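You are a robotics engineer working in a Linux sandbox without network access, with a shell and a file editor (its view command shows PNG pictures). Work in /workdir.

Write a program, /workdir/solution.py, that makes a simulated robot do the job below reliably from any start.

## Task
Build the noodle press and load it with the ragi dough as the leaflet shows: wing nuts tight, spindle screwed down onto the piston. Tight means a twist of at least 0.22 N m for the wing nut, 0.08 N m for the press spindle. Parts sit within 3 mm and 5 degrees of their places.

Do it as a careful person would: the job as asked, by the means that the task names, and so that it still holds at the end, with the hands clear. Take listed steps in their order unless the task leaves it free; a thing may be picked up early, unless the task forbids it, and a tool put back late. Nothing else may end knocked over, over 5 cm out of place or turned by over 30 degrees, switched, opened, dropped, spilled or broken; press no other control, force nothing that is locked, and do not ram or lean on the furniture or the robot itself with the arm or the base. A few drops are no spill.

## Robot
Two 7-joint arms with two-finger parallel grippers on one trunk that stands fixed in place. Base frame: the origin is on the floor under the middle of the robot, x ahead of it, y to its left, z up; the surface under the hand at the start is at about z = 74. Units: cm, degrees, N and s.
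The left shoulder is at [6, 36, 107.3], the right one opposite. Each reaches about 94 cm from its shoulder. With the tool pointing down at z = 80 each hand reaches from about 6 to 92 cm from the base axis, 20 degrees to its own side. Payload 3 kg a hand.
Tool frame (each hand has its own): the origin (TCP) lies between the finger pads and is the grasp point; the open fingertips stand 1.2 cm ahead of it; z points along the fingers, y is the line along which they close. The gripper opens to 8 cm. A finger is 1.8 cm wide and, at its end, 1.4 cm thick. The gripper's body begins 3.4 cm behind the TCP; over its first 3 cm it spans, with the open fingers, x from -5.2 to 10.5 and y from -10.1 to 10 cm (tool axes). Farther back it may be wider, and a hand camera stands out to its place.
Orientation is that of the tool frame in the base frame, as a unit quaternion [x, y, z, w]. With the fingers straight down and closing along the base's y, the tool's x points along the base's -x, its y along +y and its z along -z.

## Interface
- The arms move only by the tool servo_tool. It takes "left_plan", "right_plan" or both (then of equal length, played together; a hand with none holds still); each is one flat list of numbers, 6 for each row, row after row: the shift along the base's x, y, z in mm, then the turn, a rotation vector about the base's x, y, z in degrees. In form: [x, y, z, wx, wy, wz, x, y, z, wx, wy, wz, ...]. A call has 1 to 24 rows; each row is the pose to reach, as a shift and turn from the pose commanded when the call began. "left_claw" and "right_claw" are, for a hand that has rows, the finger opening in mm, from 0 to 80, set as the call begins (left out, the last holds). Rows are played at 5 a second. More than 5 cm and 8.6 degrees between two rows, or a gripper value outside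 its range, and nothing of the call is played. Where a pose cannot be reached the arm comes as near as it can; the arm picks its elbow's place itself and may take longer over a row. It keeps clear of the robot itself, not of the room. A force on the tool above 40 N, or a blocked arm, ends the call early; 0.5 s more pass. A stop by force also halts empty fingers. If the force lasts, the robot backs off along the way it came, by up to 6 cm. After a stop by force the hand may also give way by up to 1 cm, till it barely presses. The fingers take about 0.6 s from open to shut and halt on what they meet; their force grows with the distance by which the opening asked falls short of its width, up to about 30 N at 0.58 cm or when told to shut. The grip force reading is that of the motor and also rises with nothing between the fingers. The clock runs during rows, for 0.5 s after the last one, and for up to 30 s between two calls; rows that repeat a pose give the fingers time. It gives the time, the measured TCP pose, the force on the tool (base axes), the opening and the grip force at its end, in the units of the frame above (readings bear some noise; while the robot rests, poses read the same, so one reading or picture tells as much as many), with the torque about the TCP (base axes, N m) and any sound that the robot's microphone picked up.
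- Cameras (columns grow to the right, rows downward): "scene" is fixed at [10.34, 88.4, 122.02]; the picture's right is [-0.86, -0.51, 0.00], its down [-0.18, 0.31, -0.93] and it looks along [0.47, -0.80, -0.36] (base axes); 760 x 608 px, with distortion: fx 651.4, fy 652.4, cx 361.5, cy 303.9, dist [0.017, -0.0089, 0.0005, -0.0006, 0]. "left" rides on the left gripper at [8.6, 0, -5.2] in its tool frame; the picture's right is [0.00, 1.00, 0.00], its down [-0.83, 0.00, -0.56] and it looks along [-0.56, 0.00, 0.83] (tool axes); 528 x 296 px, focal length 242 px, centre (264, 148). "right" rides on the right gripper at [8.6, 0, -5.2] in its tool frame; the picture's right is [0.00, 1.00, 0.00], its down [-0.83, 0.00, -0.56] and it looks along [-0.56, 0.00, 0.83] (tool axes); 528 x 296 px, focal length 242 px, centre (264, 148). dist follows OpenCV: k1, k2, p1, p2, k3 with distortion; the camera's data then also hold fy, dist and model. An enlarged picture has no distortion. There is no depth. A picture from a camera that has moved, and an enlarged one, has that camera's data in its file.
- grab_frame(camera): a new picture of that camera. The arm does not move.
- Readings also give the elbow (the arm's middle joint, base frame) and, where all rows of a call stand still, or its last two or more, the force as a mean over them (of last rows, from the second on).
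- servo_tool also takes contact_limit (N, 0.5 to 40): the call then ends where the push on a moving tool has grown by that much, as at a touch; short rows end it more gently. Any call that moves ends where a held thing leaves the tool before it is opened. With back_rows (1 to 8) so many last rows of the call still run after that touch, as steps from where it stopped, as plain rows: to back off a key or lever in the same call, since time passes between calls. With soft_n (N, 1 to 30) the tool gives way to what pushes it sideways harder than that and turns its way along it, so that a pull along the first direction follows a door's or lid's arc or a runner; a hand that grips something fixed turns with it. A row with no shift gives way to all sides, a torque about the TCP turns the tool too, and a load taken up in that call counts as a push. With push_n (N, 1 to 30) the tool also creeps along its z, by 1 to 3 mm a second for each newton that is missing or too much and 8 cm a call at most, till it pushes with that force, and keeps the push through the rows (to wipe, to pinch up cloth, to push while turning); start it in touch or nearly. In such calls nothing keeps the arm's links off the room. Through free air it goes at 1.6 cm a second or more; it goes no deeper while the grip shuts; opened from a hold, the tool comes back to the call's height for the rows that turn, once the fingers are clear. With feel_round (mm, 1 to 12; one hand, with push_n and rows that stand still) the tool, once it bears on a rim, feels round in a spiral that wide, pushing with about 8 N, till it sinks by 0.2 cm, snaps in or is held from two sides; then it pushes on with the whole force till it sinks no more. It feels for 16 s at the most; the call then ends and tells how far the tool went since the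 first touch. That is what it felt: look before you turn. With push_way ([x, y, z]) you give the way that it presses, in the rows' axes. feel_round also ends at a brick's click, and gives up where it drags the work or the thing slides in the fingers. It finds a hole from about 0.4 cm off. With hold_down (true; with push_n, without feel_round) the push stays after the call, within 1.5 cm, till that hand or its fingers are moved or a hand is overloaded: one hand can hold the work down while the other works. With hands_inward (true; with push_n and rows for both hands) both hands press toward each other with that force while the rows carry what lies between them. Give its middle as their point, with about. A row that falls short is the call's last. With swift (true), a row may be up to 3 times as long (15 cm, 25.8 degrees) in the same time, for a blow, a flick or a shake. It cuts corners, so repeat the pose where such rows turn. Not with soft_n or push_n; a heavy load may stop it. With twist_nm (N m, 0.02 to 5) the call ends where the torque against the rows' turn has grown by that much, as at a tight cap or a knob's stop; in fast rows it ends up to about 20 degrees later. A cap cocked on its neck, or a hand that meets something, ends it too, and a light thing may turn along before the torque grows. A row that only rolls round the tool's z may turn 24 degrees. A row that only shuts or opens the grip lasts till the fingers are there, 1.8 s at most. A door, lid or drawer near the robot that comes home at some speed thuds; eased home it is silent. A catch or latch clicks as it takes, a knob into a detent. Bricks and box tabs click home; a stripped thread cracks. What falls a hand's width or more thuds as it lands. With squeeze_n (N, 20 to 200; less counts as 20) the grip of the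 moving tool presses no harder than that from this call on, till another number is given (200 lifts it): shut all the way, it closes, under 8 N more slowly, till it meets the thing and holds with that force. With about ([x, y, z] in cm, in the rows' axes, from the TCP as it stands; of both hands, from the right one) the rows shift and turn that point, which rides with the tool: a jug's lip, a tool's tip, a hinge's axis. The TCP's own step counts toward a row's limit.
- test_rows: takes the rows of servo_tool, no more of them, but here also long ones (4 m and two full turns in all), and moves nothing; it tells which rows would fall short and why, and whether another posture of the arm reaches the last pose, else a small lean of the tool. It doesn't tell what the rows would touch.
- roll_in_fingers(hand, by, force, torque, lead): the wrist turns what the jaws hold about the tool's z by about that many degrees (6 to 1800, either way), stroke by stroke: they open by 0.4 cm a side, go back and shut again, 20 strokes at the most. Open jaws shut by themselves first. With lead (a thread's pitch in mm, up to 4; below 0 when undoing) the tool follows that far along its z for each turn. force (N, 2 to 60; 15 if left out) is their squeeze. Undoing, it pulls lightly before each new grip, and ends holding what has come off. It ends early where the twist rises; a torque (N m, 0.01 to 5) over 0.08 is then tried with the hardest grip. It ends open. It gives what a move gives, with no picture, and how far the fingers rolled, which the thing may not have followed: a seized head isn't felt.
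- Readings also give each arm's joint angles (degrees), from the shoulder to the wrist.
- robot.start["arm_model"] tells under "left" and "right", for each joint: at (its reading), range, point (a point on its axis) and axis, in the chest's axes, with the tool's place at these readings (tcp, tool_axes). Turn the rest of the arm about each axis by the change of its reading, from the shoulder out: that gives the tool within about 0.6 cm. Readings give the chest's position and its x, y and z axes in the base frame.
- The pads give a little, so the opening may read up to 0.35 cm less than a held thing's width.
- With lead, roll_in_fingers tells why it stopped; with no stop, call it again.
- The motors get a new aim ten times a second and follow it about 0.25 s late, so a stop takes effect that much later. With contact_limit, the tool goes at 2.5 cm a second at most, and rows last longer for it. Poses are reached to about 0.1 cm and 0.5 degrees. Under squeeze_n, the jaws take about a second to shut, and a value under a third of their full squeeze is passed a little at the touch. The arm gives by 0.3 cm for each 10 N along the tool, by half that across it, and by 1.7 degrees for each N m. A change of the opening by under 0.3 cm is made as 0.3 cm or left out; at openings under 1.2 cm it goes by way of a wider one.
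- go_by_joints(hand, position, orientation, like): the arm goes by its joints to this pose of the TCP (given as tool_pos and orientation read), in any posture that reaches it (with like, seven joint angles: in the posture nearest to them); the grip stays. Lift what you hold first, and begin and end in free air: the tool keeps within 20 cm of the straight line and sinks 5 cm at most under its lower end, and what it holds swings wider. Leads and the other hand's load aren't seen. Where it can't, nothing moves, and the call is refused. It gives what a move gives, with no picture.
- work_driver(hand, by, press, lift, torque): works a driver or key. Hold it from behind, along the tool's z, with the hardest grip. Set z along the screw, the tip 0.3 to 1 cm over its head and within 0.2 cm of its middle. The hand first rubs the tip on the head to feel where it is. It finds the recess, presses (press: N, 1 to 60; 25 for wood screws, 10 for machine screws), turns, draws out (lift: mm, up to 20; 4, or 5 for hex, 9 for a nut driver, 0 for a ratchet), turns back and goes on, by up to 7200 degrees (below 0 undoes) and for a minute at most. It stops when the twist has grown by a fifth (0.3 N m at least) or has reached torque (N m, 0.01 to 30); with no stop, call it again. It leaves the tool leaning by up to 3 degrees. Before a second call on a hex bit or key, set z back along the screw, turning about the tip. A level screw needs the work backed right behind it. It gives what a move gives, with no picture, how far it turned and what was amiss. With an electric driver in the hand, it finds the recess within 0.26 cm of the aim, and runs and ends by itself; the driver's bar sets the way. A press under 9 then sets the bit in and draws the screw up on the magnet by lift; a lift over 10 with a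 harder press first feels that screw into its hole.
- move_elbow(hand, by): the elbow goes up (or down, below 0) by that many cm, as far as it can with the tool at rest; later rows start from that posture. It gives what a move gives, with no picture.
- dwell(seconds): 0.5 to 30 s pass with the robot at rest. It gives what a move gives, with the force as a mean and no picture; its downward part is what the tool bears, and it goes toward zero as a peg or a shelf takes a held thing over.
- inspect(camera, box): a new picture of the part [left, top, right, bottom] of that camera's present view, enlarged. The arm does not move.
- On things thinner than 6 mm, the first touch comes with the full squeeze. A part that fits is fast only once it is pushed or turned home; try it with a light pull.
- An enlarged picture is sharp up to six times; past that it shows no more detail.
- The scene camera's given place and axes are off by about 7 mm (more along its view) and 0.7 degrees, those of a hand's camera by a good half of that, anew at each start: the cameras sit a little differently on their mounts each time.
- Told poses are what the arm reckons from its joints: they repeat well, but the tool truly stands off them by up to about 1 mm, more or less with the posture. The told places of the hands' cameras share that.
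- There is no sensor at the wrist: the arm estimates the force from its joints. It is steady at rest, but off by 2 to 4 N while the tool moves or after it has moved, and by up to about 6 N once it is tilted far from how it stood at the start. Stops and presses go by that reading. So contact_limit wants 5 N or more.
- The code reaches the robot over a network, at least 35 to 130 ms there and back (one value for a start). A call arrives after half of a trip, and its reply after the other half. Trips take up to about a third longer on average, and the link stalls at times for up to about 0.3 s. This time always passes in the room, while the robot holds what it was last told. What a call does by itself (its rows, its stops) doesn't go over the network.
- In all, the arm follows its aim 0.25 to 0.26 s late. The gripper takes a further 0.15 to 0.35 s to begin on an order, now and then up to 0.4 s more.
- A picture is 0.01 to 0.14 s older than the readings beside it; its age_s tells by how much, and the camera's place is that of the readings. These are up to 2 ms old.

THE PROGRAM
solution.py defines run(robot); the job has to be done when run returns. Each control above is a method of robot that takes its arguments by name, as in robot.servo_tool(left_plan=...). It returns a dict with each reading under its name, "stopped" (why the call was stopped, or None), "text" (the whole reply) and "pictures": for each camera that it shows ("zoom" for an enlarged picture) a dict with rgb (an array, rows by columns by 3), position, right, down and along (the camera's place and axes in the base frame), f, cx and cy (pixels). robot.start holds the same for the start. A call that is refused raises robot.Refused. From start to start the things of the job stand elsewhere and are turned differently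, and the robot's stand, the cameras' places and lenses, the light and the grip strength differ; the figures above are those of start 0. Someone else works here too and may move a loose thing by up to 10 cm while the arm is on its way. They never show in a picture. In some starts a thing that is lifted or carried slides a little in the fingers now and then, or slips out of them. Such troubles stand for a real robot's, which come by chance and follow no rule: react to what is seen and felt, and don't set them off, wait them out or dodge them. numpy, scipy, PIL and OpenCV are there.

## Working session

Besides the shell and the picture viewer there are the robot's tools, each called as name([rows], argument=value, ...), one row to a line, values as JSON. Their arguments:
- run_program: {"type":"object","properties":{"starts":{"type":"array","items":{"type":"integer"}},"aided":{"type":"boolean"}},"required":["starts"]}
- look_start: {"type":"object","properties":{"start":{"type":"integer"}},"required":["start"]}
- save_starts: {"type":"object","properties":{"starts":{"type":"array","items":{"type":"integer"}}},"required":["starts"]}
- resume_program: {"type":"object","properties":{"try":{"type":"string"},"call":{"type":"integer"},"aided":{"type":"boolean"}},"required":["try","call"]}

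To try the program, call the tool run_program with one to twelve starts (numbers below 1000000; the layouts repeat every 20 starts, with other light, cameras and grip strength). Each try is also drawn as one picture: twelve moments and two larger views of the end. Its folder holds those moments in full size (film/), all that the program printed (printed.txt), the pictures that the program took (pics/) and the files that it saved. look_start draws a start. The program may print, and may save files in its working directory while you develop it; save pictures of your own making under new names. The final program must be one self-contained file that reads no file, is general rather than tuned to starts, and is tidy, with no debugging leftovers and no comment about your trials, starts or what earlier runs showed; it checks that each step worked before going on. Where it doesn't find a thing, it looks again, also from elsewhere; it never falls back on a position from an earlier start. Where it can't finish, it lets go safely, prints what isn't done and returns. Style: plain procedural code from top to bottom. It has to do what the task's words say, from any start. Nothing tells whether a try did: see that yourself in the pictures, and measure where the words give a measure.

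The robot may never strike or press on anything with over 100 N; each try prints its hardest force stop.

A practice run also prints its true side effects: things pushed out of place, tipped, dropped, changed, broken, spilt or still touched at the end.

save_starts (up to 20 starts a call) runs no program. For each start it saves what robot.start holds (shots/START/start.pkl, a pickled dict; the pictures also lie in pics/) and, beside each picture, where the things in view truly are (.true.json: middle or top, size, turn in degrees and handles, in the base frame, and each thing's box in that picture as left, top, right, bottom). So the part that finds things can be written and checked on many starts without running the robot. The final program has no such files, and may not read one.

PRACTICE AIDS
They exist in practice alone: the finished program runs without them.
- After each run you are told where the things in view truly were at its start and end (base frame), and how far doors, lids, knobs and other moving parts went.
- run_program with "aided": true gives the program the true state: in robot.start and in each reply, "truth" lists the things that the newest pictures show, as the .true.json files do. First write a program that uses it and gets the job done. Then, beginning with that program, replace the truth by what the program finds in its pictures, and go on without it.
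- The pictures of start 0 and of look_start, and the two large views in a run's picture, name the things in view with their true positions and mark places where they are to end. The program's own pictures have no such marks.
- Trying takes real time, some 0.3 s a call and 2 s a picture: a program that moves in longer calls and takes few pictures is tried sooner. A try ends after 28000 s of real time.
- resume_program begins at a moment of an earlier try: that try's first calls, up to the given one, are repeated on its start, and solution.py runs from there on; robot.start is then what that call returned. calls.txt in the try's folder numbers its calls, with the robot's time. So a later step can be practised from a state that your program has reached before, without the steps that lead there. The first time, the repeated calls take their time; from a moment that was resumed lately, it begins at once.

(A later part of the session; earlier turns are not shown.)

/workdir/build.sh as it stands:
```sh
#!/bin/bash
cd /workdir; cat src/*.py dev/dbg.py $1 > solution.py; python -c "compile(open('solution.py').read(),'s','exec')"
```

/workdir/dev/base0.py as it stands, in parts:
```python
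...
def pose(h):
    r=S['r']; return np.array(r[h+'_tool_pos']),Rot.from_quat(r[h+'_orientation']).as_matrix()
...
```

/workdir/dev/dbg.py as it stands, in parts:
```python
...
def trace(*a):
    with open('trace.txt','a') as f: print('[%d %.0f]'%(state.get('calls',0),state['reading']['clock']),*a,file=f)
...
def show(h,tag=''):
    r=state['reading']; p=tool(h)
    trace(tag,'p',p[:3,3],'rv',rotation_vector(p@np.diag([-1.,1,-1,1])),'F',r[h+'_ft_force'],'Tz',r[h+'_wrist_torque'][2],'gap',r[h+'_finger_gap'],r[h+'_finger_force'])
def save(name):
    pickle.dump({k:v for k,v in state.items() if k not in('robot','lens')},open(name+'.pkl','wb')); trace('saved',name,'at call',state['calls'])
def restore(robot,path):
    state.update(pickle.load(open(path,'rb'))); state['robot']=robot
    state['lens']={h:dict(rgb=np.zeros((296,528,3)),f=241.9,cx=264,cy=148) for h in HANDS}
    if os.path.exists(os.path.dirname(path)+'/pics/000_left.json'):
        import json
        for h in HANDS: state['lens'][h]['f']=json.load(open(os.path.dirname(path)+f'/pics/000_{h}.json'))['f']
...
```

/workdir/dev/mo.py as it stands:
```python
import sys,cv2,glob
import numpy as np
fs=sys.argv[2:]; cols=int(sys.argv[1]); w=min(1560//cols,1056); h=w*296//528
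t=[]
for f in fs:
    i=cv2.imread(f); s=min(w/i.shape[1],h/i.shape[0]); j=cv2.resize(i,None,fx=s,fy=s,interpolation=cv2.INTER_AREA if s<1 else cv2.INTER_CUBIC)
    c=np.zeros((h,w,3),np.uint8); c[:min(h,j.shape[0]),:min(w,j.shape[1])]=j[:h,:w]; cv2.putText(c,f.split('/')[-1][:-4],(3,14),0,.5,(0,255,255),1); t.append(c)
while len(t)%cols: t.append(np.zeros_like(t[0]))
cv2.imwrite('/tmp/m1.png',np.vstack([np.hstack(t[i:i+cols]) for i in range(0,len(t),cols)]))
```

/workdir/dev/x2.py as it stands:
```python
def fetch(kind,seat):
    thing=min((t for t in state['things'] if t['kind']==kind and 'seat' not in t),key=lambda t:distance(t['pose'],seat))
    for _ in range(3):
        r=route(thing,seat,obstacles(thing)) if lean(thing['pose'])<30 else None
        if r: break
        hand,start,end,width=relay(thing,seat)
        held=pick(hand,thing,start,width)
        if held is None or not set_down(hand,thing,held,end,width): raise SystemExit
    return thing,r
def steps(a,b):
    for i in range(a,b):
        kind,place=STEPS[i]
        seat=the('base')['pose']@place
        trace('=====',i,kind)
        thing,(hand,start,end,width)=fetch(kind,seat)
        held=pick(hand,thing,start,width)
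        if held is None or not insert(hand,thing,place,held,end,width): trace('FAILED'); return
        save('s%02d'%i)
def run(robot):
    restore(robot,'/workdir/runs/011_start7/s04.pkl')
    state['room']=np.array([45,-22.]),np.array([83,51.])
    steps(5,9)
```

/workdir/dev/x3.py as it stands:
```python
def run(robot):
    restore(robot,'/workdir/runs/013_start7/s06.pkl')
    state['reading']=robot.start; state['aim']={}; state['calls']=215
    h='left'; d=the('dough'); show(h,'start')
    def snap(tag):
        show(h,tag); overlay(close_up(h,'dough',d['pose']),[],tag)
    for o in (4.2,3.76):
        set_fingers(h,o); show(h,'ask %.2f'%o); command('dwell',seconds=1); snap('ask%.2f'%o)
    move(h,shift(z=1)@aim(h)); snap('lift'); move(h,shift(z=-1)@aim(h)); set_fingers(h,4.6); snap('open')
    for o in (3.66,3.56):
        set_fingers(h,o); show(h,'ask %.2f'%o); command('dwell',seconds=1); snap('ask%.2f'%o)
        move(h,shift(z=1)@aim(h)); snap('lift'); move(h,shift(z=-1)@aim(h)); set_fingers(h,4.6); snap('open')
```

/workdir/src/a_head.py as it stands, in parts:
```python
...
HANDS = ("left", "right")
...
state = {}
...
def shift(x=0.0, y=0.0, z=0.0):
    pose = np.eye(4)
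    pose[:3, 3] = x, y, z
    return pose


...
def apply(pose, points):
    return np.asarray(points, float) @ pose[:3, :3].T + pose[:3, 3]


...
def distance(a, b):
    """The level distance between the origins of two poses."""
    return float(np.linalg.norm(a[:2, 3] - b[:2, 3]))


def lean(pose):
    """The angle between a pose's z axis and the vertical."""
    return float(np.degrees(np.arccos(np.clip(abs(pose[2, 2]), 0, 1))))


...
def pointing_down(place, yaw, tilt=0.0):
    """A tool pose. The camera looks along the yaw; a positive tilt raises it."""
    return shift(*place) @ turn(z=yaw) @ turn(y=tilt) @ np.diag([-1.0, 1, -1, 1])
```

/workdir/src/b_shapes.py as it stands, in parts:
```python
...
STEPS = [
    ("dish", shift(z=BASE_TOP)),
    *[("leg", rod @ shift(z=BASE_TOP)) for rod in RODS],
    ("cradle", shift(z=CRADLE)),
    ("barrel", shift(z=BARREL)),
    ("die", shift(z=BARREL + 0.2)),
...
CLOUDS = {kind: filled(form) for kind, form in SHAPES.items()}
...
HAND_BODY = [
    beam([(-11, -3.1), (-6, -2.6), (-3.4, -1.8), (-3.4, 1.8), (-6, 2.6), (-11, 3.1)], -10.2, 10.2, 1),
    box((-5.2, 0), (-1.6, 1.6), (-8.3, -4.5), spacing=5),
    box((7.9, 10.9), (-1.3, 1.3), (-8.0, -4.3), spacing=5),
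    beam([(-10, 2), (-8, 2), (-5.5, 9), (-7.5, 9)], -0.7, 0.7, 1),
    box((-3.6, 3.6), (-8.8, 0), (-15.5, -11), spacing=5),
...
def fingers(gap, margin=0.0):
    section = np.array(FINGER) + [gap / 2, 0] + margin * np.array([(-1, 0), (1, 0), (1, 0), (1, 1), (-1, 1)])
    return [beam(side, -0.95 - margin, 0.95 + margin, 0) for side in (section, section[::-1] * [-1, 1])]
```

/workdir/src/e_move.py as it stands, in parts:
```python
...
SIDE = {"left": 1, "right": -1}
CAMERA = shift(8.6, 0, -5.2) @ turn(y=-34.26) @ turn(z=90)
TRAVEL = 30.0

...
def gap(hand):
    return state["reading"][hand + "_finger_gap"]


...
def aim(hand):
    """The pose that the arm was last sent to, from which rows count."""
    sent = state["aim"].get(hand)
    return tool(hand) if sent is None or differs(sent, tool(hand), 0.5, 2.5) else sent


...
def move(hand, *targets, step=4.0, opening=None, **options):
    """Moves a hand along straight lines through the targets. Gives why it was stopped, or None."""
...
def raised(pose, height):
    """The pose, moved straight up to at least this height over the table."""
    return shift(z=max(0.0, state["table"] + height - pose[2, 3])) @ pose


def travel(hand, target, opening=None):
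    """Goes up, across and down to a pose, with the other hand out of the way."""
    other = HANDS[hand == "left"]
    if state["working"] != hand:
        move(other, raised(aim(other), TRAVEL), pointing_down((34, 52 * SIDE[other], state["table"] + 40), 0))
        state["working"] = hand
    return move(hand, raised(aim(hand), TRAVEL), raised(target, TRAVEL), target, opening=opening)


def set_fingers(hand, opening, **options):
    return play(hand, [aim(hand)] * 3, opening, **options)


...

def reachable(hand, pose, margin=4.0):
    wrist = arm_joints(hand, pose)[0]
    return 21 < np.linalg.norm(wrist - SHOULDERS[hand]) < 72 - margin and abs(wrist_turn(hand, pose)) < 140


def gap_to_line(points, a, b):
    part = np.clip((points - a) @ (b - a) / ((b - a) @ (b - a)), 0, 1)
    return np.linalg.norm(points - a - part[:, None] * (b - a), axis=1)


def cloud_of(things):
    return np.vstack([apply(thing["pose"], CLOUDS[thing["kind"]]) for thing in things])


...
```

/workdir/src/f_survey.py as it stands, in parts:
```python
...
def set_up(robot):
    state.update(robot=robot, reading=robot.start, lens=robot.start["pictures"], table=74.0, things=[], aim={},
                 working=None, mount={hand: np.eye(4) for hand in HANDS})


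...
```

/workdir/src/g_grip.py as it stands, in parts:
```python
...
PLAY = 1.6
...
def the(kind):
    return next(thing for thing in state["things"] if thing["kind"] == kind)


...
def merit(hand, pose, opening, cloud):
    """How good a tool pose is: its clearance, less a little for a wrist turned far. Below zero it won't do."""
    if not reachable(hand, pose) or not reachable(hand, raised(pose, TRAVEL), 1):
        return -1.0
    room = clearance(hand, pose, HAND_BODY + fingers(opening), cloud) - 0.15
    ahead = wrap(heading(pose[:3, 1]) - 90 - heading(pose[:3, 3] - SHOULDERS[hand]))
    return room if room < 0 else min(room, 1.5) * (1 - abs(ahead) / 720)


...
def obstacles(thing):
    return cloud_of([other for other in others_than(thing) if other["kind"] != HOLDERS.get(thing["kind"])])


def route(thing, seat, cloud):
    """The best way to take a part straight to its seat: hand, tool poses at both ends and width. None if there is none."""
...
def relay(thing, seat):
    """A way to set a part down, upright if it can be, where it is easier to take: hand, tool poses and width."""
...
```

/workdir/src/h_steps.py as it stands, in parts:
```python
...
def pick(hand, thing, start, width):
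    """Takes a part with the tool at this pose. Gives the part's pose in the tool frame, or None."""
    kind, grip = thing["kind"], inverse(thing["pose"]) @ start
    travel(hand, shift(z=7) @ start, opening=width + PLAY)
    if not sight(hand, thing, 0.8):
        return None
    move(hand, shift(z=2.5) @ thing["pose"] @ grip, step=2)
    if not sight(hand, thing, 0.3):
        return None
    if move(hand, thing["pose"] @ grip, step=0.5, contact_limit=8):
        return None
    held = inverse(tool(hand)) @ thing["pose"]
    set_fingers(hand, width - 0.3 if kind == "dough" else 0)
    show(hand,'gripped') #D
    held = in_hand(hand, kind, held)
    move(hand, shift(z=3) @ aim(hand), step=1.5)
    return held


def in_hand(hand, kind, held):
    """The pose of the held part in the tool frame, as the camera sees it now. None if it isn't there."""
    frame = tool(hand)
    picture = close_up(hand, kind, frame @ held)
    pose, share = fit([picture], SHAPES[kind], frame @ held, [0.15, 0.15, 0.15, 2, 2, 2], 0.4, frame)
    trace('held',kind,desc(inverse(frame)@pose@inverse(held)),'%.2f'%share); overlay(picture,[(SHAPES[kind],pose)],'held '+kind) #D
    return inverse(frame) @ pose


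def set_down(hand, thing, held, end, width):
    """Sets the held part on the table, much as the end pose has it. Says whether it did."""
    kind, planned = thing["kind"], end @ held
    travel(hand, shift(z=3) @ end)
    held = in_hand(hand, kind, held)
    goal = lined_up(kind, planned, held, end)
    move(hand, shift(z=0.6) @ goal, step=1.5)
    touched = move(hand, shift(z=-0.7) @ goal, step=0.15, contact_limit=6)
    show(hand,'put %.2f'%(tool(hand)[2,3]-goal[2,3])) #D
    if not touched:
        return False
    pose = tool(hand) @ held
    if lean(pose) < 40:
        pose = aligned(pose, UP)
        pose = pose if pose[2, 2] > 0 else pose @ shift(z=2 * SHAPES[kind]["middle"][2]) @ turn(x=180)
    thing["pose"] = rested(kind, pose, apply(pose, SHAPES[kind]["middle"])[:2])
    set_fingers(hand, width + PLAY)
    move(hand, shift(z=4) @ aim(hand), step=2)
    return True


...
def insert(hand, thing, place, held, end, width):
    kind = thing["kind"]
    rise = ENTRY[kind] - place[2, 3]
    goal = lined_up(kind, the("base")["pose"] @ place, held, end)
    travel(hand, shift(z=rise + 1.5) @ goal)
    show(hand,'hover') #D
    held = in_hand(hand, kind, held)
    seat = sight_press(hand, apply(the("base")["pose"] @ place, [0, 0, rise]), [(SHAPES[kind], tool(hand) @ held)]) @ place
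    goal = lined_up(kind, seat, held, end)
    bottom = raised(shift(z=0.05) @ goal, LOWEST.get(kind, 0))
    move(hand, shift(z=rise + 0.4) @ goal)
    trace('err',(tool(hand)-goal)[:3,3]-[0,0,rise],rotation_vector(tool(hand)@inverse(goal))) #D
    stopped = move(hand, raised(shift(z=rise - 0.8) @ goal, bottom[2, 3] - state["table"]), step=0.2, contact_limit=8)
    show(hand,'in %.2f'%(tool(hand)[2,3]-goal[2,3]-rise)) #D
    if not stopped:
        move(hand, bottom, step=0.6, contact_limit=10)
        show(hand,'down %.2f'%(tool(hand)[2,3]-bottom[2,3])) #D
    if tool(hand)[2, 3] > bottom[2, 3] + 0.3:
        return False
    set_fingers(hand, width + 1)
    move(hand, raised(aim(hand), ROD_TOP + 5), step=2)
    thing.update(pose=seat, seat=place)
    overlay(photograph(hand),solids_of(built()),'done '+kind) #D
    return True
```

```bash
cd /workdir; cd runs/014_start7; cut -c1-170 trace.txt;  rm /tmp/m1.png; python ../../dev/mo.py 4 o*jpg
```

```text
[215 318] start p [49.64 -2.58 77.24] rv [  0.12  -0.12 -43.43] F [-0.2, 0.3, 0.2] Tz 0.04 gap 5.47 0.1
[216 320] ask 4.20 p [49.64 -2.58 77.24] rv [  0.12  -0.12 -43.43] F [-0.3, 0.3, 0.1] Tz 0.06 gap 4.14 0.1
[217 321] ask4.20 p [49.65 -2.58 77.24] rv [  0.12  -0.12 -43.43] F [-0.3, 0.3, 0.2] Tz 0.06 gap 4.14 0.0
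[219 323] ask 3.76 p [49.65 -2.58 77.24] rv [  0.12  -0.12 -43.43] F [-0.3, 0.2, 0.2] Tz 0.06 gap 3.76 0.5
[220 324] ask3.76 p [49.65 -2.58 77.24] rv [  0.12  -0.12 -43.43] F [-0.2, 0.3, 0.1] Tz 0.06 gap 3.76 0.8
[222 325] lift p [49.64 -2.59 78.19] rv [  0.12  -0.12 -43.43] F [-0.1, 0.8, -0.6] Tz 0.03 gap 3.76 0.1
[225 328] open p [49.68 -2.57 77.25] rv [  0.12  -0.12 -43.33] F [-0.3, 1.3, -0.1] Tz 0.17 gap 4.6 0.1
[227 330] ask 3.66 p [49.68 -2.57 77.24] rv [  0.12  -0.12 -43.33] F [-0.3, 1.3, -0.1] Tz 0.16 gap 3.69 0.6
[228 331] ask3.66 p [49.68 -2.57 77.24] rv [  0.12  -0.12 -43.33] F [-0.4, 1.3, 0.0] Tz 0.16 gap 3.69 0.6
[230 332] lift p [49.63 -2.52 78.24] rv [  0.12  -0.12 -43.43] F [1.0, 1.1, -1.0] Tz -0.03 gap 3.69 0.6
[233 335] open p [49.66 -2.58 77.21] rv [  0.12  -0.12 -43.33] F [0.2, 0.7, 0.3] Tz 0.1 gap 4.6 0.1
[235 336] STOP stopped in row 3 (left hand): the held thing left the tool; the commanded pose is now the measured o
[235 336] ask 3.56 p [49.66 -2.58 77.21] rv [  0.12  -0.12 -43.33] F [0.2, 0.5, 0.1] Tz 0.11 gap 3.34 3.8
[236 338] ask3.56 p [49.67 -2.58 77.21] rv [  0.12  -0.12 -43.33] F [0.2, 0.5, 0.4] Tz 0.1 gap 3.57 1.7
[238 339] lift p [49.63 -2.56 78.18] rv [  0.12  -0.12 -43.43] F [-0.4, 1.5, -0.6] Tz -0.02 gap 3.57 0.9
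[241 341] open p [49.68 -2.6  77.2 ] rv [  0.12  -0.12 -43.33] F [0.5, 0.3, -0.1] Tz 0.16 gap 4.56 0.0
```

View /tmp/m1.png

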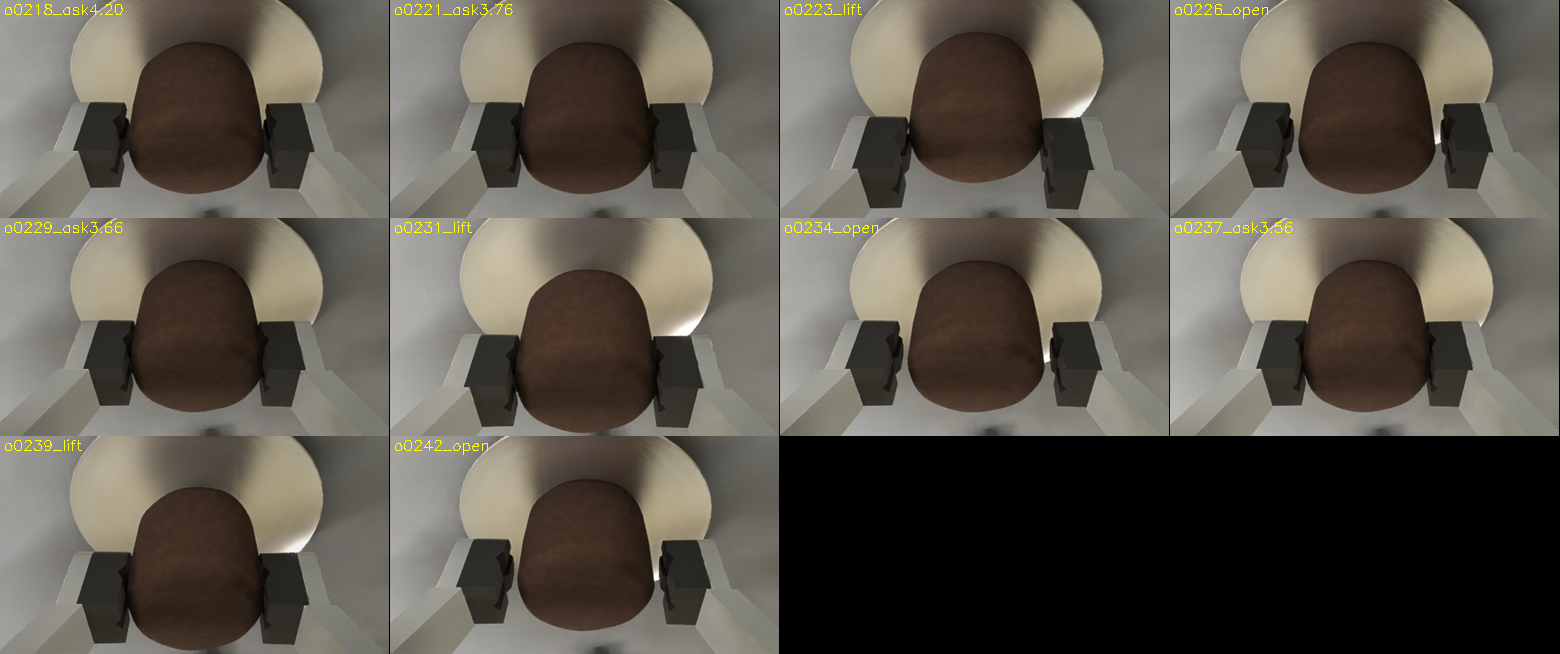

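```bash
cd /workdir; python - <<'E'
s=open('/workdir/src/e_move.py').read()
i=s.index('def travel'); j=s.index('def set_fingers')
s=s[:i]+'''def safe_height(start, end, load):
    """The height at which the tool and the points of its load pass over everything between two poses."""
    if not state["things"]:
        return TRAVEL + 8
    cloud = cloud_of([thing for thing in state["things"] if thing is not state["held"]])
    line = [np.r_[pose[:2, 3], 0] for pose in (start, end)]
    near = gap_to_line(cloud * [1, 1, 0], *line) < 13 + 0.25 * max(lean(start), lean(end))
    points = np.vstack([load, *(solid["corners"] for solid in HAND_BODY + fingers(0))])
    hang = max(-(points @ pose[2, :3]).min() for pose in (start, end))
    return max(9.5, *(cloud[near, 2] - state["table"])) + hang + 2


def travel(hand, target, opening=None, load=np.zeros((0, 3))):
    """Goes up, across and down to a pose, with the other hand out of the way."""
    if state["working"] != hand:
        park(HANDS[hand == "left"])
        state["working"] = hand
    height = safe_height(aim(hand), target, load)
    return move(hand, raised(aim(hand), height), raised(target, height), target, opening=opening)


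def park(hand):
    move(hand, raised(aim(hand), TRAVEL + 8), pointing_down((34, 52 * SIDE[hand], state["table"] + 40), 0))


'''+s[j:]
s=s.replace("TRAVEL = 30.0","TRAVEL = 22.0").replace("def reachable(hand, pose, margin=4.0):","def reachable(hand, pose, margin=2.0):")
s=s.replace("((points - a) @ (b - a) / ((b - a) @ (b - a)), 0, 1)","((points - a) @ (b - a) / ((b - a) @ (b - a) + 1e-9), 0, 1)")
open('/workdir/src/e_move.py','w').write(s)
s=open('/workdir/src/g_grip.py').read()
s=s.replace("    return room if room < 0 else min(room, 1.5) * (1 - abs(ahead) / 720)","    return room if room < 0 else min(room, 1.5) * (1 - abs(ahead) / 720) * (1 if reachable(hand, pose, 5) else 0.3)")
open('/workdir/src/g_grip.py','w').write(s)
s=open('/workdir/src/f_survey.py').read()
s=s.replace("working=None,","working=None, held=None,")
open('/workdir/src/f_survey.py','w').write(s)
s=open('/workdir/src/h_steps.py').read()
s=s.replace('''    set_fingers(hand, width - 0.3 if kind == "dough" else 0)
''','''    for opening in width + np.array([0.6, 0.26, -0.08, -0.42]) if kind == "dough" else [0]:
        set_fingers(hand, opening)
        show(hand,'closing') #D
    state["held"] = thing
''').replace("    show(hand,'gripped') #D\n","")
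s=s.replace("travel(hand, shift(z=3) @ end)","travel(hand, shift(z=3) @ end, load=apply(held, CLOUDS[kind]))")
s=s.replace("travel(hand, shift(z=rise + 1.5) @ goal)","travel(hand, shift(z=rise + 1.5) @ goal, load=apply(held, CLOUDS[kind]))")
s=s.replace("    set_fingers(hand, width + PLAY)\n","    set_fingers(hand, width + PLAY)\n    state[\"held\"] = None\n").replace("    set_fingers(hand, width + 1)\n","    set_fingers(hand, width + 1)\n    state[\"held\"] = None\n")
s=s.replace("[0.15, 0.15, 0.15, 2, 2, 2], 0.4, frame)","[0.15, 0.03 if kind == \"dough\" else 0.15, 0.15, 2, 2, 2], 0.4, frame)")
open('/workdir/src/h_steps.py','w').write(s)
s=open('/workdir/dev/x2.py').read()
s=s.replace("runs/011_start7/s04.pkl","runs/013_start7/s06.pkl").replace("steps(5,9)","state['held']=None; steps(7,13)")
open('/workdir/dev/x2.py','w').write(s)
E
./build.sh dev/x2.py; grep -l -r "press spindle" --include=*.json shots runs | head -3; grep -h -o '{"name": "press spindle[^}]*}' -r --include=*.json shots runs | head -3
```

```text
(no output)
```

resume_program(try="013_start7", call=210)

```text
start 7: the program ran to its end; ended at 395 s after 69 calls; force stops 0; side effects: none; picture: runs/015_start7/film.png
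truly, at the start (base frame, cm): press base middle [65.6, 15.7, 82.0], turned -91.0 degrees; steel noodle dish middle [47.3, 29.6, 75.2], turned 160.0 degrees; barrel cradle middle [72.5, 33.6, 75.8], turned -89.0 degrees; head plate middle [80.0, 53.3, 75.0], turned -100.0 degrees; press barrel middle [72.1, -12.6, 77.0], turned -139.0 degrees; noodle die middle [52.1, -22.8, 74.6], turned 100.0 degrees; ragi dough middle [49.8, -2.7, 75.9], turned -77.0 degrees; brass piston middle [69.8, -0.5, 75.6], turned -20.0 degrees; black press leg middle [43.2, 6.9, 76.7], turned -44.0 degrees; steel press sleeve middle [79.3, 13.8, 77.1], turned 37.0 degrees; black press leg middle [61.8, -24.6, 76.7], turned -165.0 degrees; steel press sleeve middle [78.9, -21.9, 77.1], turned -62.0 degrees; black press leg middle [61.6, -3.4, 76.7], turned 56.0 degrees; steel press sleeve middle [79.7, 3.2, 77.1], turned -42.0 degrees; wing nut middle [51.7, 18.8, 74.9], turned 47.0 degrees; wing nut middle [58.8, -10.2, 74.9], turned 175.0 degrees
truly, at the end (base frame, cm): press base middle [65.6, 15.7, 82.0], turned -91.0 degrees; steel noodle dish middle [65.7, 15.8, 77.0], turned 172.0 degrees; barrel cradle middle [67.2, 15.7, 81.7], turned -91.0 degrees; head plate middle [80.0, 53.3, 75.0], turned -100.0 degrees; press barrel middle [65.5, 15.6, 83.9], turned -47.0 degrees; brass piston middle [65.6, 15.6, 86.1], turned -16.0 degrees; black press leg middle [62.2, 21.6, 78.5], turned -27.0 degrees; steel press sleeve middle [72.4, 15.6, 85.2], turned -1.0 degrees; black press leg middle [62.1, 9.9, 78.5], turned -137.0 degrees; steel press sleeve middle [78.9, -21.9, 77.1], turned -62.0 degrees; black press leg middle [72.4, 15.6, 78.5], turned 91.0 degrees; steel press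 sleeve middle [79.9, 3.1, 77.1], turned -29.0 degrees; wing nut middle [51.7, 18.8, 74.9], turned 47.0 degrees; wing nut middle [58.8, -10.2, 74.9], turned 175.0 degrees; press spindle middle [59.8, 49.6, 79.0], turned -84.0 degrees; steel saucer middle [49.8, -2.7, 74.5], turned -77.0 degrees
```

```bash
cd /workdir; cd runs/015_start7; grep -v sight trace.txt | cut -c1-150;  rm /tmp/m1.png; python ../../dev/mo.py 3 o*done*jpg o*held_d*jpg o*held_h*jpg
```

```text
[210 311] ===== 7 dough
[216 319] closing p [49.69 -2.62 77.28] rv [  0.12  -0.23 -43.43] F [0.1, 1.8, 0.5] Tz 0.2 gap 4.45 0.1
[217 320] closing p [49.69 -2.62 77.28] rv [  0.12  -0.23 -43.43] F [0.1, 1.8, 0.5] Tz 0.19 gap 4.07 0.1
[218 321] closing p [49.69 -2.62 77.28] rv [  0.12  -0.23 -43.43] F [0.0, 1.7, 0.5] Tz 0.19 gap 3.76 0.1
[219 323] STOP stopped in row 3 (left hand): the held thing left the tool; the commanded pose is now the measured o
[219 323] closing p [49.68 -2.62 77.26] rv [  0.12  -0.23 -43.43] F [0.1, 1.8, 0.1] Tz 0.19 gap 3.42 2.1
[220 323] held dough  -0.28  -0.01   0.32 rv [ 0.37 -4.17  0.11] 0.85
[222 327] hover p [65.31 15.81 91.49] rv [  0.92   3.91 -15.75] F [-1.0, 1.5, -1.5] Tz 0.07 gap 3.42 2.6
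[223 327] held dough   0.02  -0.01   0.07 rv [ 1.   -1.77  0.25] 0.85
[225 327] press  -0.00  -0.02  -0.01 rv [-0.02  0.02  0.05] 0.88
[226 329] err [-0.04  0.    0.39] [0.32 0.   0.08]
[227 331] in -0.83 p [65.34 15.74 89.2 ] rv [  2.53   5.52 -15.64] F [0.1, 1.4, -0.6] Tz 0.13 gap 3.42 2.1
[228 332] down 0.03 p [65.37 15.74 88.27] rv [  2.53   5.52 -15.76] F [0.3, 1.5, 1.0] Tz 0.16 gap 3.42 2.1
[231 335] saved s07 at call 231
[231 335] ===== 8 piston
[237 344] closing p [69.77 -0.47 77.01] rv [  0.     0.23 -19.81] F [-0.5, 1.1, -0.5] Tz 0.04 gap 1.56 41.1
[238 344] held piston  -0.07   0.00   0.00 rv [ 0.41 -0.35  0.14] 0.97
[240 348] hover p [65.52 15.7  91.38] rv [  0.34   0.23 -15.74] F [-0.7, 1.4, -2.2] Tz 0.01 gap 1.56 40.6
[241 348] held piston   0.03  -0.00  -0.03 rv [0.18 0.67 0.13] 0.93
[243 348] press   0.02  -0.02  -0.01 rv [-0.02  0.02 -0.  ] 0.88
[244 349] err [-0.07  0.01  0.39] [-0.02  0.12  0.01]
[245 351] in -0.83 p [65.53 15.68 89.03] rv [  0.46  -0.23 -15.74] F [-0.1, 1.3, -1.5] Tz 0.13 gap 1.56 40.9
[246 352] down -0.06 p [65.6  15.67 88.18] rv [  0.46  -0.23 -15.74] F [-1.2, 0.9, -1.9] Tz 0.07 gap 1.56 40.3
[249 355] saved s08 at call 249
[249 355] ===== 9 sleeve
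[255 363] closing p [79.28 13.84 79.51] rv [ 0.12  0.   22.01] F [0.4, 1.5, -0.9] Tz 0.09 gap 1.79 40.9
[256 363] held sleeve   0.02  -0.01  -0.02 rv [-0.21 -0.25 -0.01] 0.99
[258 367] hover p [72.3  15.64 96.91] rv [  0.     0.34 -15.51] F [-0.6, 1.3, -0.2] Tz 0.15 gap 1.79 41.0
[259 367] held sleeve  -0.04   0.01   0.01 rv [-0.06  0.11  0.16] 0.95
[261 367] press   0.03   0.01   0.01 rv [-0.    0.01  0.02] 0.79
[262 369] err [ 0.   -0.04  0.35] [0.15 0.17 0.35]
[263 371] in -0.81 p [72.36 15.62 94.61] rv [  0.     0.34 -15.4 ] F [-1.6, 0.6, 0.5] Tz 0.12 gap 1.79 41.3
[264 374] down 0.02 p [72.34 15.61 87.61] rv [  0.     0.34 -15.4 ] F [-0.3, 1.7, -0.3] Tz 0.19 gap 1.79 41.1
[267 377] saved s09 at call 267
[267 377] ===== 10 sleeve
[267 377] relay sleeve left cost -0.10 tip 0 spot [ 45. -22.] good 1.48
[273 386] closing p [79.83  3.16 79.6 ] rv [ -3.48 -13.8  -27.48] F [-0.3, 2.4, -0.2] Tz 0.01 gap 1.79 40.8
[274 386] held sleeve   0.03  -0.04  -0.06 rv [-0.24  0.24  0.07] 0.92
[275 387] STOP stopped in row 3 (left hand): the held thing left the tool; the commanded pose is now the measured o
[277 391] held sleeve  -0.00   0.00   0.00 rv [-0. -0. -0.] 0.00
[279 395] put -0.71 p [ 45.   -22.    78.95] rv [ -6.03 -13.12 -47.41] F [0.2, 1.0, 0.3] Tz 0.06 gap 0.0 32.3[ WARN:0@0.036] global loadsave.cpp:275 findDecoder imread_('o*held_h*jpg'): can't open/read file: check file path/integrity
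Traceback (most recent call last):
  File "/workdir/runs/015_start7/../../dev/mo.py", line 6, in <module>
    i=cv2.imread(f); s=min(w/i.shape[1],h/i.shape[0]); j=cv2.resize(i,None,fx=s,fy=s,interpolation=cv2.INTER_AREA if s<1 else cv2.INTER_CUBIC)
                             ^^^^^^^
AttributeError: 'NoneType' object has no attribute 'shape'
```

View /tmp/m1.png

```text
The path /tmp/m1.png does not exist. Please provide a valid path.
```

```bash
cd /workdir; sed -i 's/^fs=sys.argv\[2:\]/import os\nfs=[f for f in sys.argv[2:] if os.path.exists(f)]/' dev/mo.py; cd runs/015_start7; tail -8 calls.txt; ls film | tail -4; python ../../dev/mo.py 3 o*done*jpg o*held_d*jpg o0274*jpg
```

```text
272 384.0 s servo_tool
273 385.5 s servo_tool
274 385.6 s inspect
275 386.8 s servo_tool
276 391.3 s servo_tool
277 391.4 s inspect
278 392.5 s servo_tool
279 395.1 s servo_tool
08_349s.png
09_367s.png
10_387s.png
11_395s.png
```

View /tmp/m1.png

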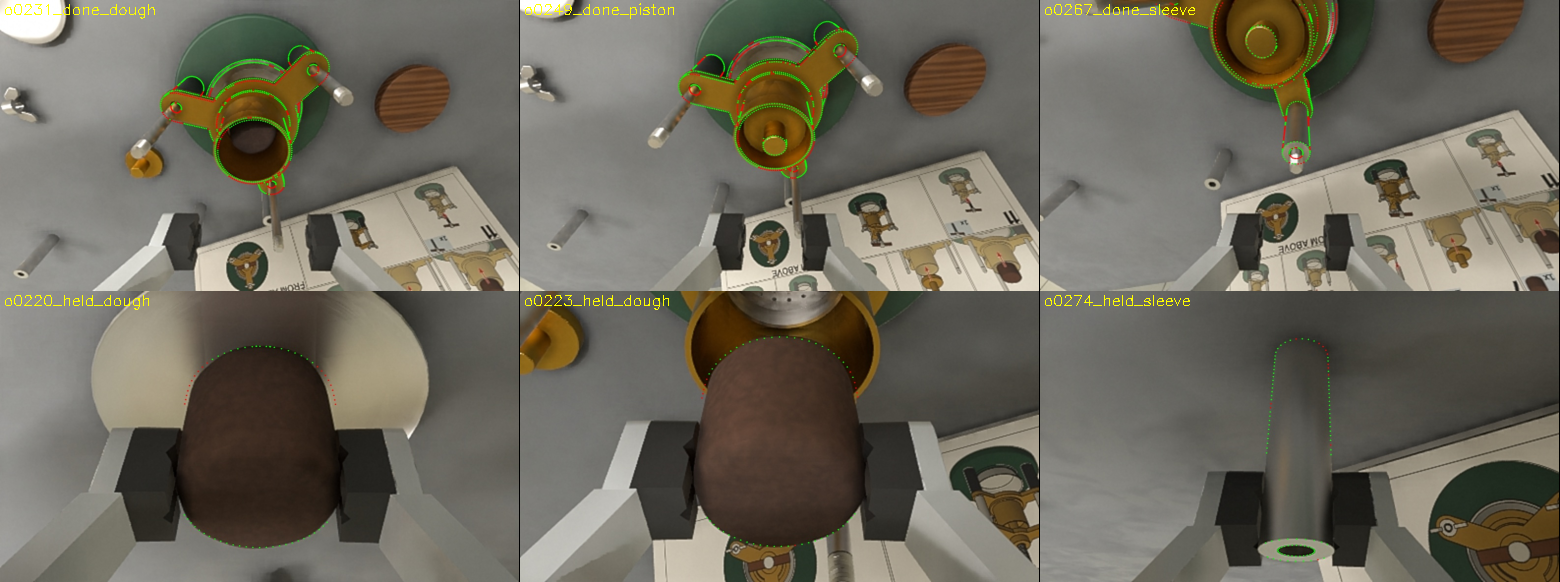

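```bash
cd /workdir; python - <<'E'
s=open('/workdir/src/h_steps.py').read()
s=s.replace('''    move(hand, shift(z=3) @ aim(hand), step=1.5)
    return held''','''    move(hand, shift(z=3) @ aim(hand), step=1.5)
    if gap(hand) < width - 0.6:
        state["held"] = None
        return None
    return held''')
s=s.replace("[0.15, 0.03 if kind == \"dough\" else 0.15, 0.15, 2, 2, 2], 0.4, frame)","np.array([0.15, 0.15, 0.15, 2, 2, 2]) * (0.05 if kind == \"dough\" else 1), 0.4, frame)")
open('/workdir/src/h_steps.py','w').write(s)
E
cat > dev/x2.py <<'E'
def fetch(kind,seat):
    thing=min((t for t in state['things'] if t['kind']==kind and 'seat' not in t),key=lambda t:distance(t['pose'],seat))
    for _ in range(4):
        r=route(thing,seat,obstacles(thing)) if lean(thing['pose'])<30 else None
        if r: break
        hand,start,end,width=relay(thing,seat)
        held=pick(hand,thing,start,width)
        if held is None: trace('pick failed'); continue
        if not set_down(hand,thing,held,end,width): raise SystemExit
    return thing,r
def steps(a,b):
    for i in range(a,b):
        kind,place=STEPS[i]
        seat=the('base')['pose']@place
        trace('=====',i,kind)
        for _ in range(2):
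            thing,(hand,start,end,width)=fetch(kind,seat)
            held=pick(hand,thing,start,width)
            if held is not None: break
        if held is None or not insert(hand,thing,place,held,end,width): trace('FAILED'); return
        save('s%02d'%i)
def run(robot):
    restore(robot,'/workdir/runs/015_start7/s09.pkl')
    steps(10,13)
    thing,r=fetch('wing nut',the('base')['pose']@STEPS[13][1]); save('nut')
E
./build.sh dev/x2.py
```

```text
(no output)
```

resume_program(try="015_start7", call=267)

```text
start 7: the program ran to its end; ended at 464 s after 62 calls; force stops 0; side effects: none; picture: runs/016_start7/film.png
truly, at the start (base frame, cm): press base middle [65.6, 15.7, 82.0], turned -91.0 degrees; steel noodle dish middle [47.3, 29.6, 75.2], turned 160.0 degrees; barrel cradle middle [72.5, 33.6, 75.8], turned -89.0 degrees; head plate middle [80.0, 53.3, 75.0], turned -100.0 degrees; press barrel middle [72.1, -12.6, 77.0], turned -139.0 degrees; noodle die middle [52.1, -22.8, 74.6], turned 100.0 degrees; ragi dough middle [49.8, -2.7, 75.9], turned -77.0 degrees; brass piston middle [69.8, -0.5, 75.6], turned -20.0 degrees; black press leg middle [43.2, 6.9, 76.7], turned -44.0 degrees; steel press sleeve middle [79.3, 13.8, 77.1], turned 37.0 degrees; black press leg middle [61.8, -24.6, 76.7], turned -165.0 degrees; steel press sleeve middle [78.9, -21.9, 77.1], turned -62.0 degrees; black press leg middle [61.6, -3.4, 76.7], turned 56.0 degrees; steel press sleeve middle [79.7, 3.2, 77.1], turned -42.0 degrees; wing nut middle [51.7, 18.8, 74.9], turned 47.0 degrees; wing nut middle [58.8, -10.2, 74.9], turned 175.0 degrees
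truly, at the end (base frame, cm): press base middle [65.6, 15.7, 82.0], turned -91.0 degrees; steel noodle dish middle [65.7, 15.8, 77.0], turned 172.0 degrees; barrel cradle middle [67.2, 15.7, 81.7], turned -91.0 degrees; head plate middle [80.0, 53.3, 75.0], turned -100.0 degrees; press barrel middle [65.5, 15.6, 83.9], turned -47.0 degrees; brass piston middle [65.6, 15.6, 86.1], turned -16.0 degrees; black press leg middle [62.2, 21.6, 78.5], turned -27.0 degrees; steel press sleeve middle [79.5, 13.9, 77.1], turned 25.0 degrees; black press leg middle [62.1, 9.9, 78.5], turned -137.0 degrees; steel press sleeve middle [62.1, 9.9, 85.2], turned -32.0 degrees; black press leg middle [72.4, 15.6, 78.5], turned 91.0 degrees; steel press sleeve middle [62.2, 21.7, 85.2], turned -15.0 degrees; wing nut middle [52.1, 19.3, 74.9], turned 25.0 degrees; wing nut middle [58.8, -10.2, 74.9], turned 175.0 degrees; wing nut middle [48.9, 13.4, 74.9], turned -17.0 degrees; steel saucer middle [49.8, -2.7, 74.5], turned -77.0 degrees
```

```bash
cd /workdir; cd runs/016_start7; grep -v "sight sl" trace.txt | cut -c1-140;  rm /tmp/m1.png; python ../../dev/mo.py 4 o*done_h*jpg o*held_h*jpg o*nut*jpg
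```

```text
[267 377] ===== 10 sleeve
[267 377] relay sleeve left cost -0.10 tip 0 spot [ 45. -22.] good 1.48
[268 379]    > left hand out of reach, approached as far as the arm can: row 4 (row 4: the arm is stretched; short by 0.5 cm and 1.0 degrees
[273 385] closing p [79.9   3.25 79.55] rv [ -3.6  -13.69 -27.37] F [-1.1, 1.1, 0.0] Tz -0.01 gap 1.79 40.6
[274 385] held sleeve   0.01   0.10  -0.07 rv [ 0.75  0.31 -0.1 ] 0.94
[277 390] held sleeve   0.03   0.01  -0.03 rv [-0.33 -0.04  0.16] 1.00
[279 394] STOP stopped in row 8 (left hand): the force on the tool changed by as much as was asked; the commanded p
[279 394] put -0.07 p [ 45.08 -21.99  79.56] rv [ -6.27 -13.24 -47.4 ] F [-0.6, 2.0, 0.4] Tz 0.16 gap 1.79 41.0
[287 403] closing p [ 44.98 -21.97  79.46] rv [ -0.12   0.   -62.67] F [-1.1, 1.5, 1.5] Tz 0.18 gap 1.71 41.3
[288 403] held sleeve   0.04  -0.02  -0.01 rv [ 0.16  0.05 -0.09] 0.94
[290 409] hover p [62.24 21.7  96.89] rv [  0.23   0.23 -15.63] F [-0.3, 0.9, -0.9] Tz 0.12 gap 1.71 40.7
[291 409] held sleeve   0.02  -0.02  -0.01 rv [0.04 0.03 0.03] 0.99
[293 409] press   0.01   0.02   0.04 rv [ 0.01 -0.    0.11] 0.84
[294 410] err [-0.06  0.02  0.42] [0.17 0.22 0.01]
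[295 412] in -0.82 p [62.27 21.65 94.6 ] rv [  0.23   0.23 -15.74] F [-0.1, 2.2, 0.4] Tz 0.21 gap 1.71 40.7
[296 416] down -0.03 p [62.29 21.66 87.56] rv [  0.23   0.23 -15.74] F [0.0, 2.1, -0.4] Tz 0.29 gap 1.71 40.7
[299 419] saved s10 at call 299
[299 419] ===== 11 sleeve
[306 433] closing p [ 78.9  -21.81  79.5 ] rv [-0.11  0.   13.21] F [0.5, 1.1, -1.1] Tz 0.19 gap 1.71 41.2
[307 433] held sleeve   0.06   0.11  -0.03 rv [ 0.43 -0.12  0.02] 0.95
[309 437] hover p [62.17  9.84 96.81] rv [ 0.47  0.24 44.56] F [-0.6, 0.8, -1.6] Tz 0.1 gap 1.71 40.5
[310 437] held sleeve   0.06   0.01  -0.01 rv [-0.24  0.13  0.14] 0.97
[312 437] press  -0.06   0.10   0.01 rv [-0.    0.    0.06] 0.82
[313 439] err [-0.08 -0.05  0.36] [ 0.3  -0.15  0.16]
[314 441] in -0.87 p [62.14  9.94 94.5 ] rv [ 0.35 -0.23 44.41] F [0.4, 0.9, -1.7] Tz -0.05 gap 1.71 41.3
[315 442] STOP stopped in row 3 (right hand): the force on the tool changed by as much as was asked; the commanded 
[315 442] down 6.69 p [62.13  9.94 94.23] rv [ 0.35 -0.23 44.41] F [0.7, 0.5, -1.9] Tz 0.09 gap 1.71 41.3
[315 442] FAILED
[315 442] relay wing nut right cost 2.00 tip 0 spot [ 45. -22.] good 1.31
[317 445] sight wing nut   0.08   0.01  -0.03 rv [ 0.02 -0.54 -0.92] 0.93
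[319 447] sight wing nut   0.06   0.02  -0.02 rv [ 0.06 -0.4   0.28] 0.91
[321 455] closing p [51.6  19.14 75.52] rv [-0.24  0.83 47.54] F [0.9, 0.7, 0.7] Tz 0.15 gap 1.41 40.5
[322 455] held wing nut  -0.02  -0.16  -0.08 rv [ 3.26 -0.04 -1.5 ] 0.89
[323 456] pick failed
[323 456] relay wing nut right cost 2.00 tip 0 spot [ 45. -22.] good 1.31
[325 459] sight wing nut   0.68  -0.01  -0.14 rv [0.1  2.91 2.76] 0.38
[325 459] pick failed
[325 459] relay wing nut right cost 2.00 tip 0 spot [ 45. -22.] good 1.31
[327 462] sight wing nut   0.72  -0.00  -0.04 rv [0.06 0.49 0.06] 0.38
[327 462] pick failed
[327 462] relay wing nut right cost 2.00 tip 0 spot [ 45. -22.] good 1.31
[329 464] sight wing nut   0.78   0.00  -0.14 rv [0.11 1.45 1.16] 0.35
[329 464] pick failed
[329 464] saved nut at call 329
```

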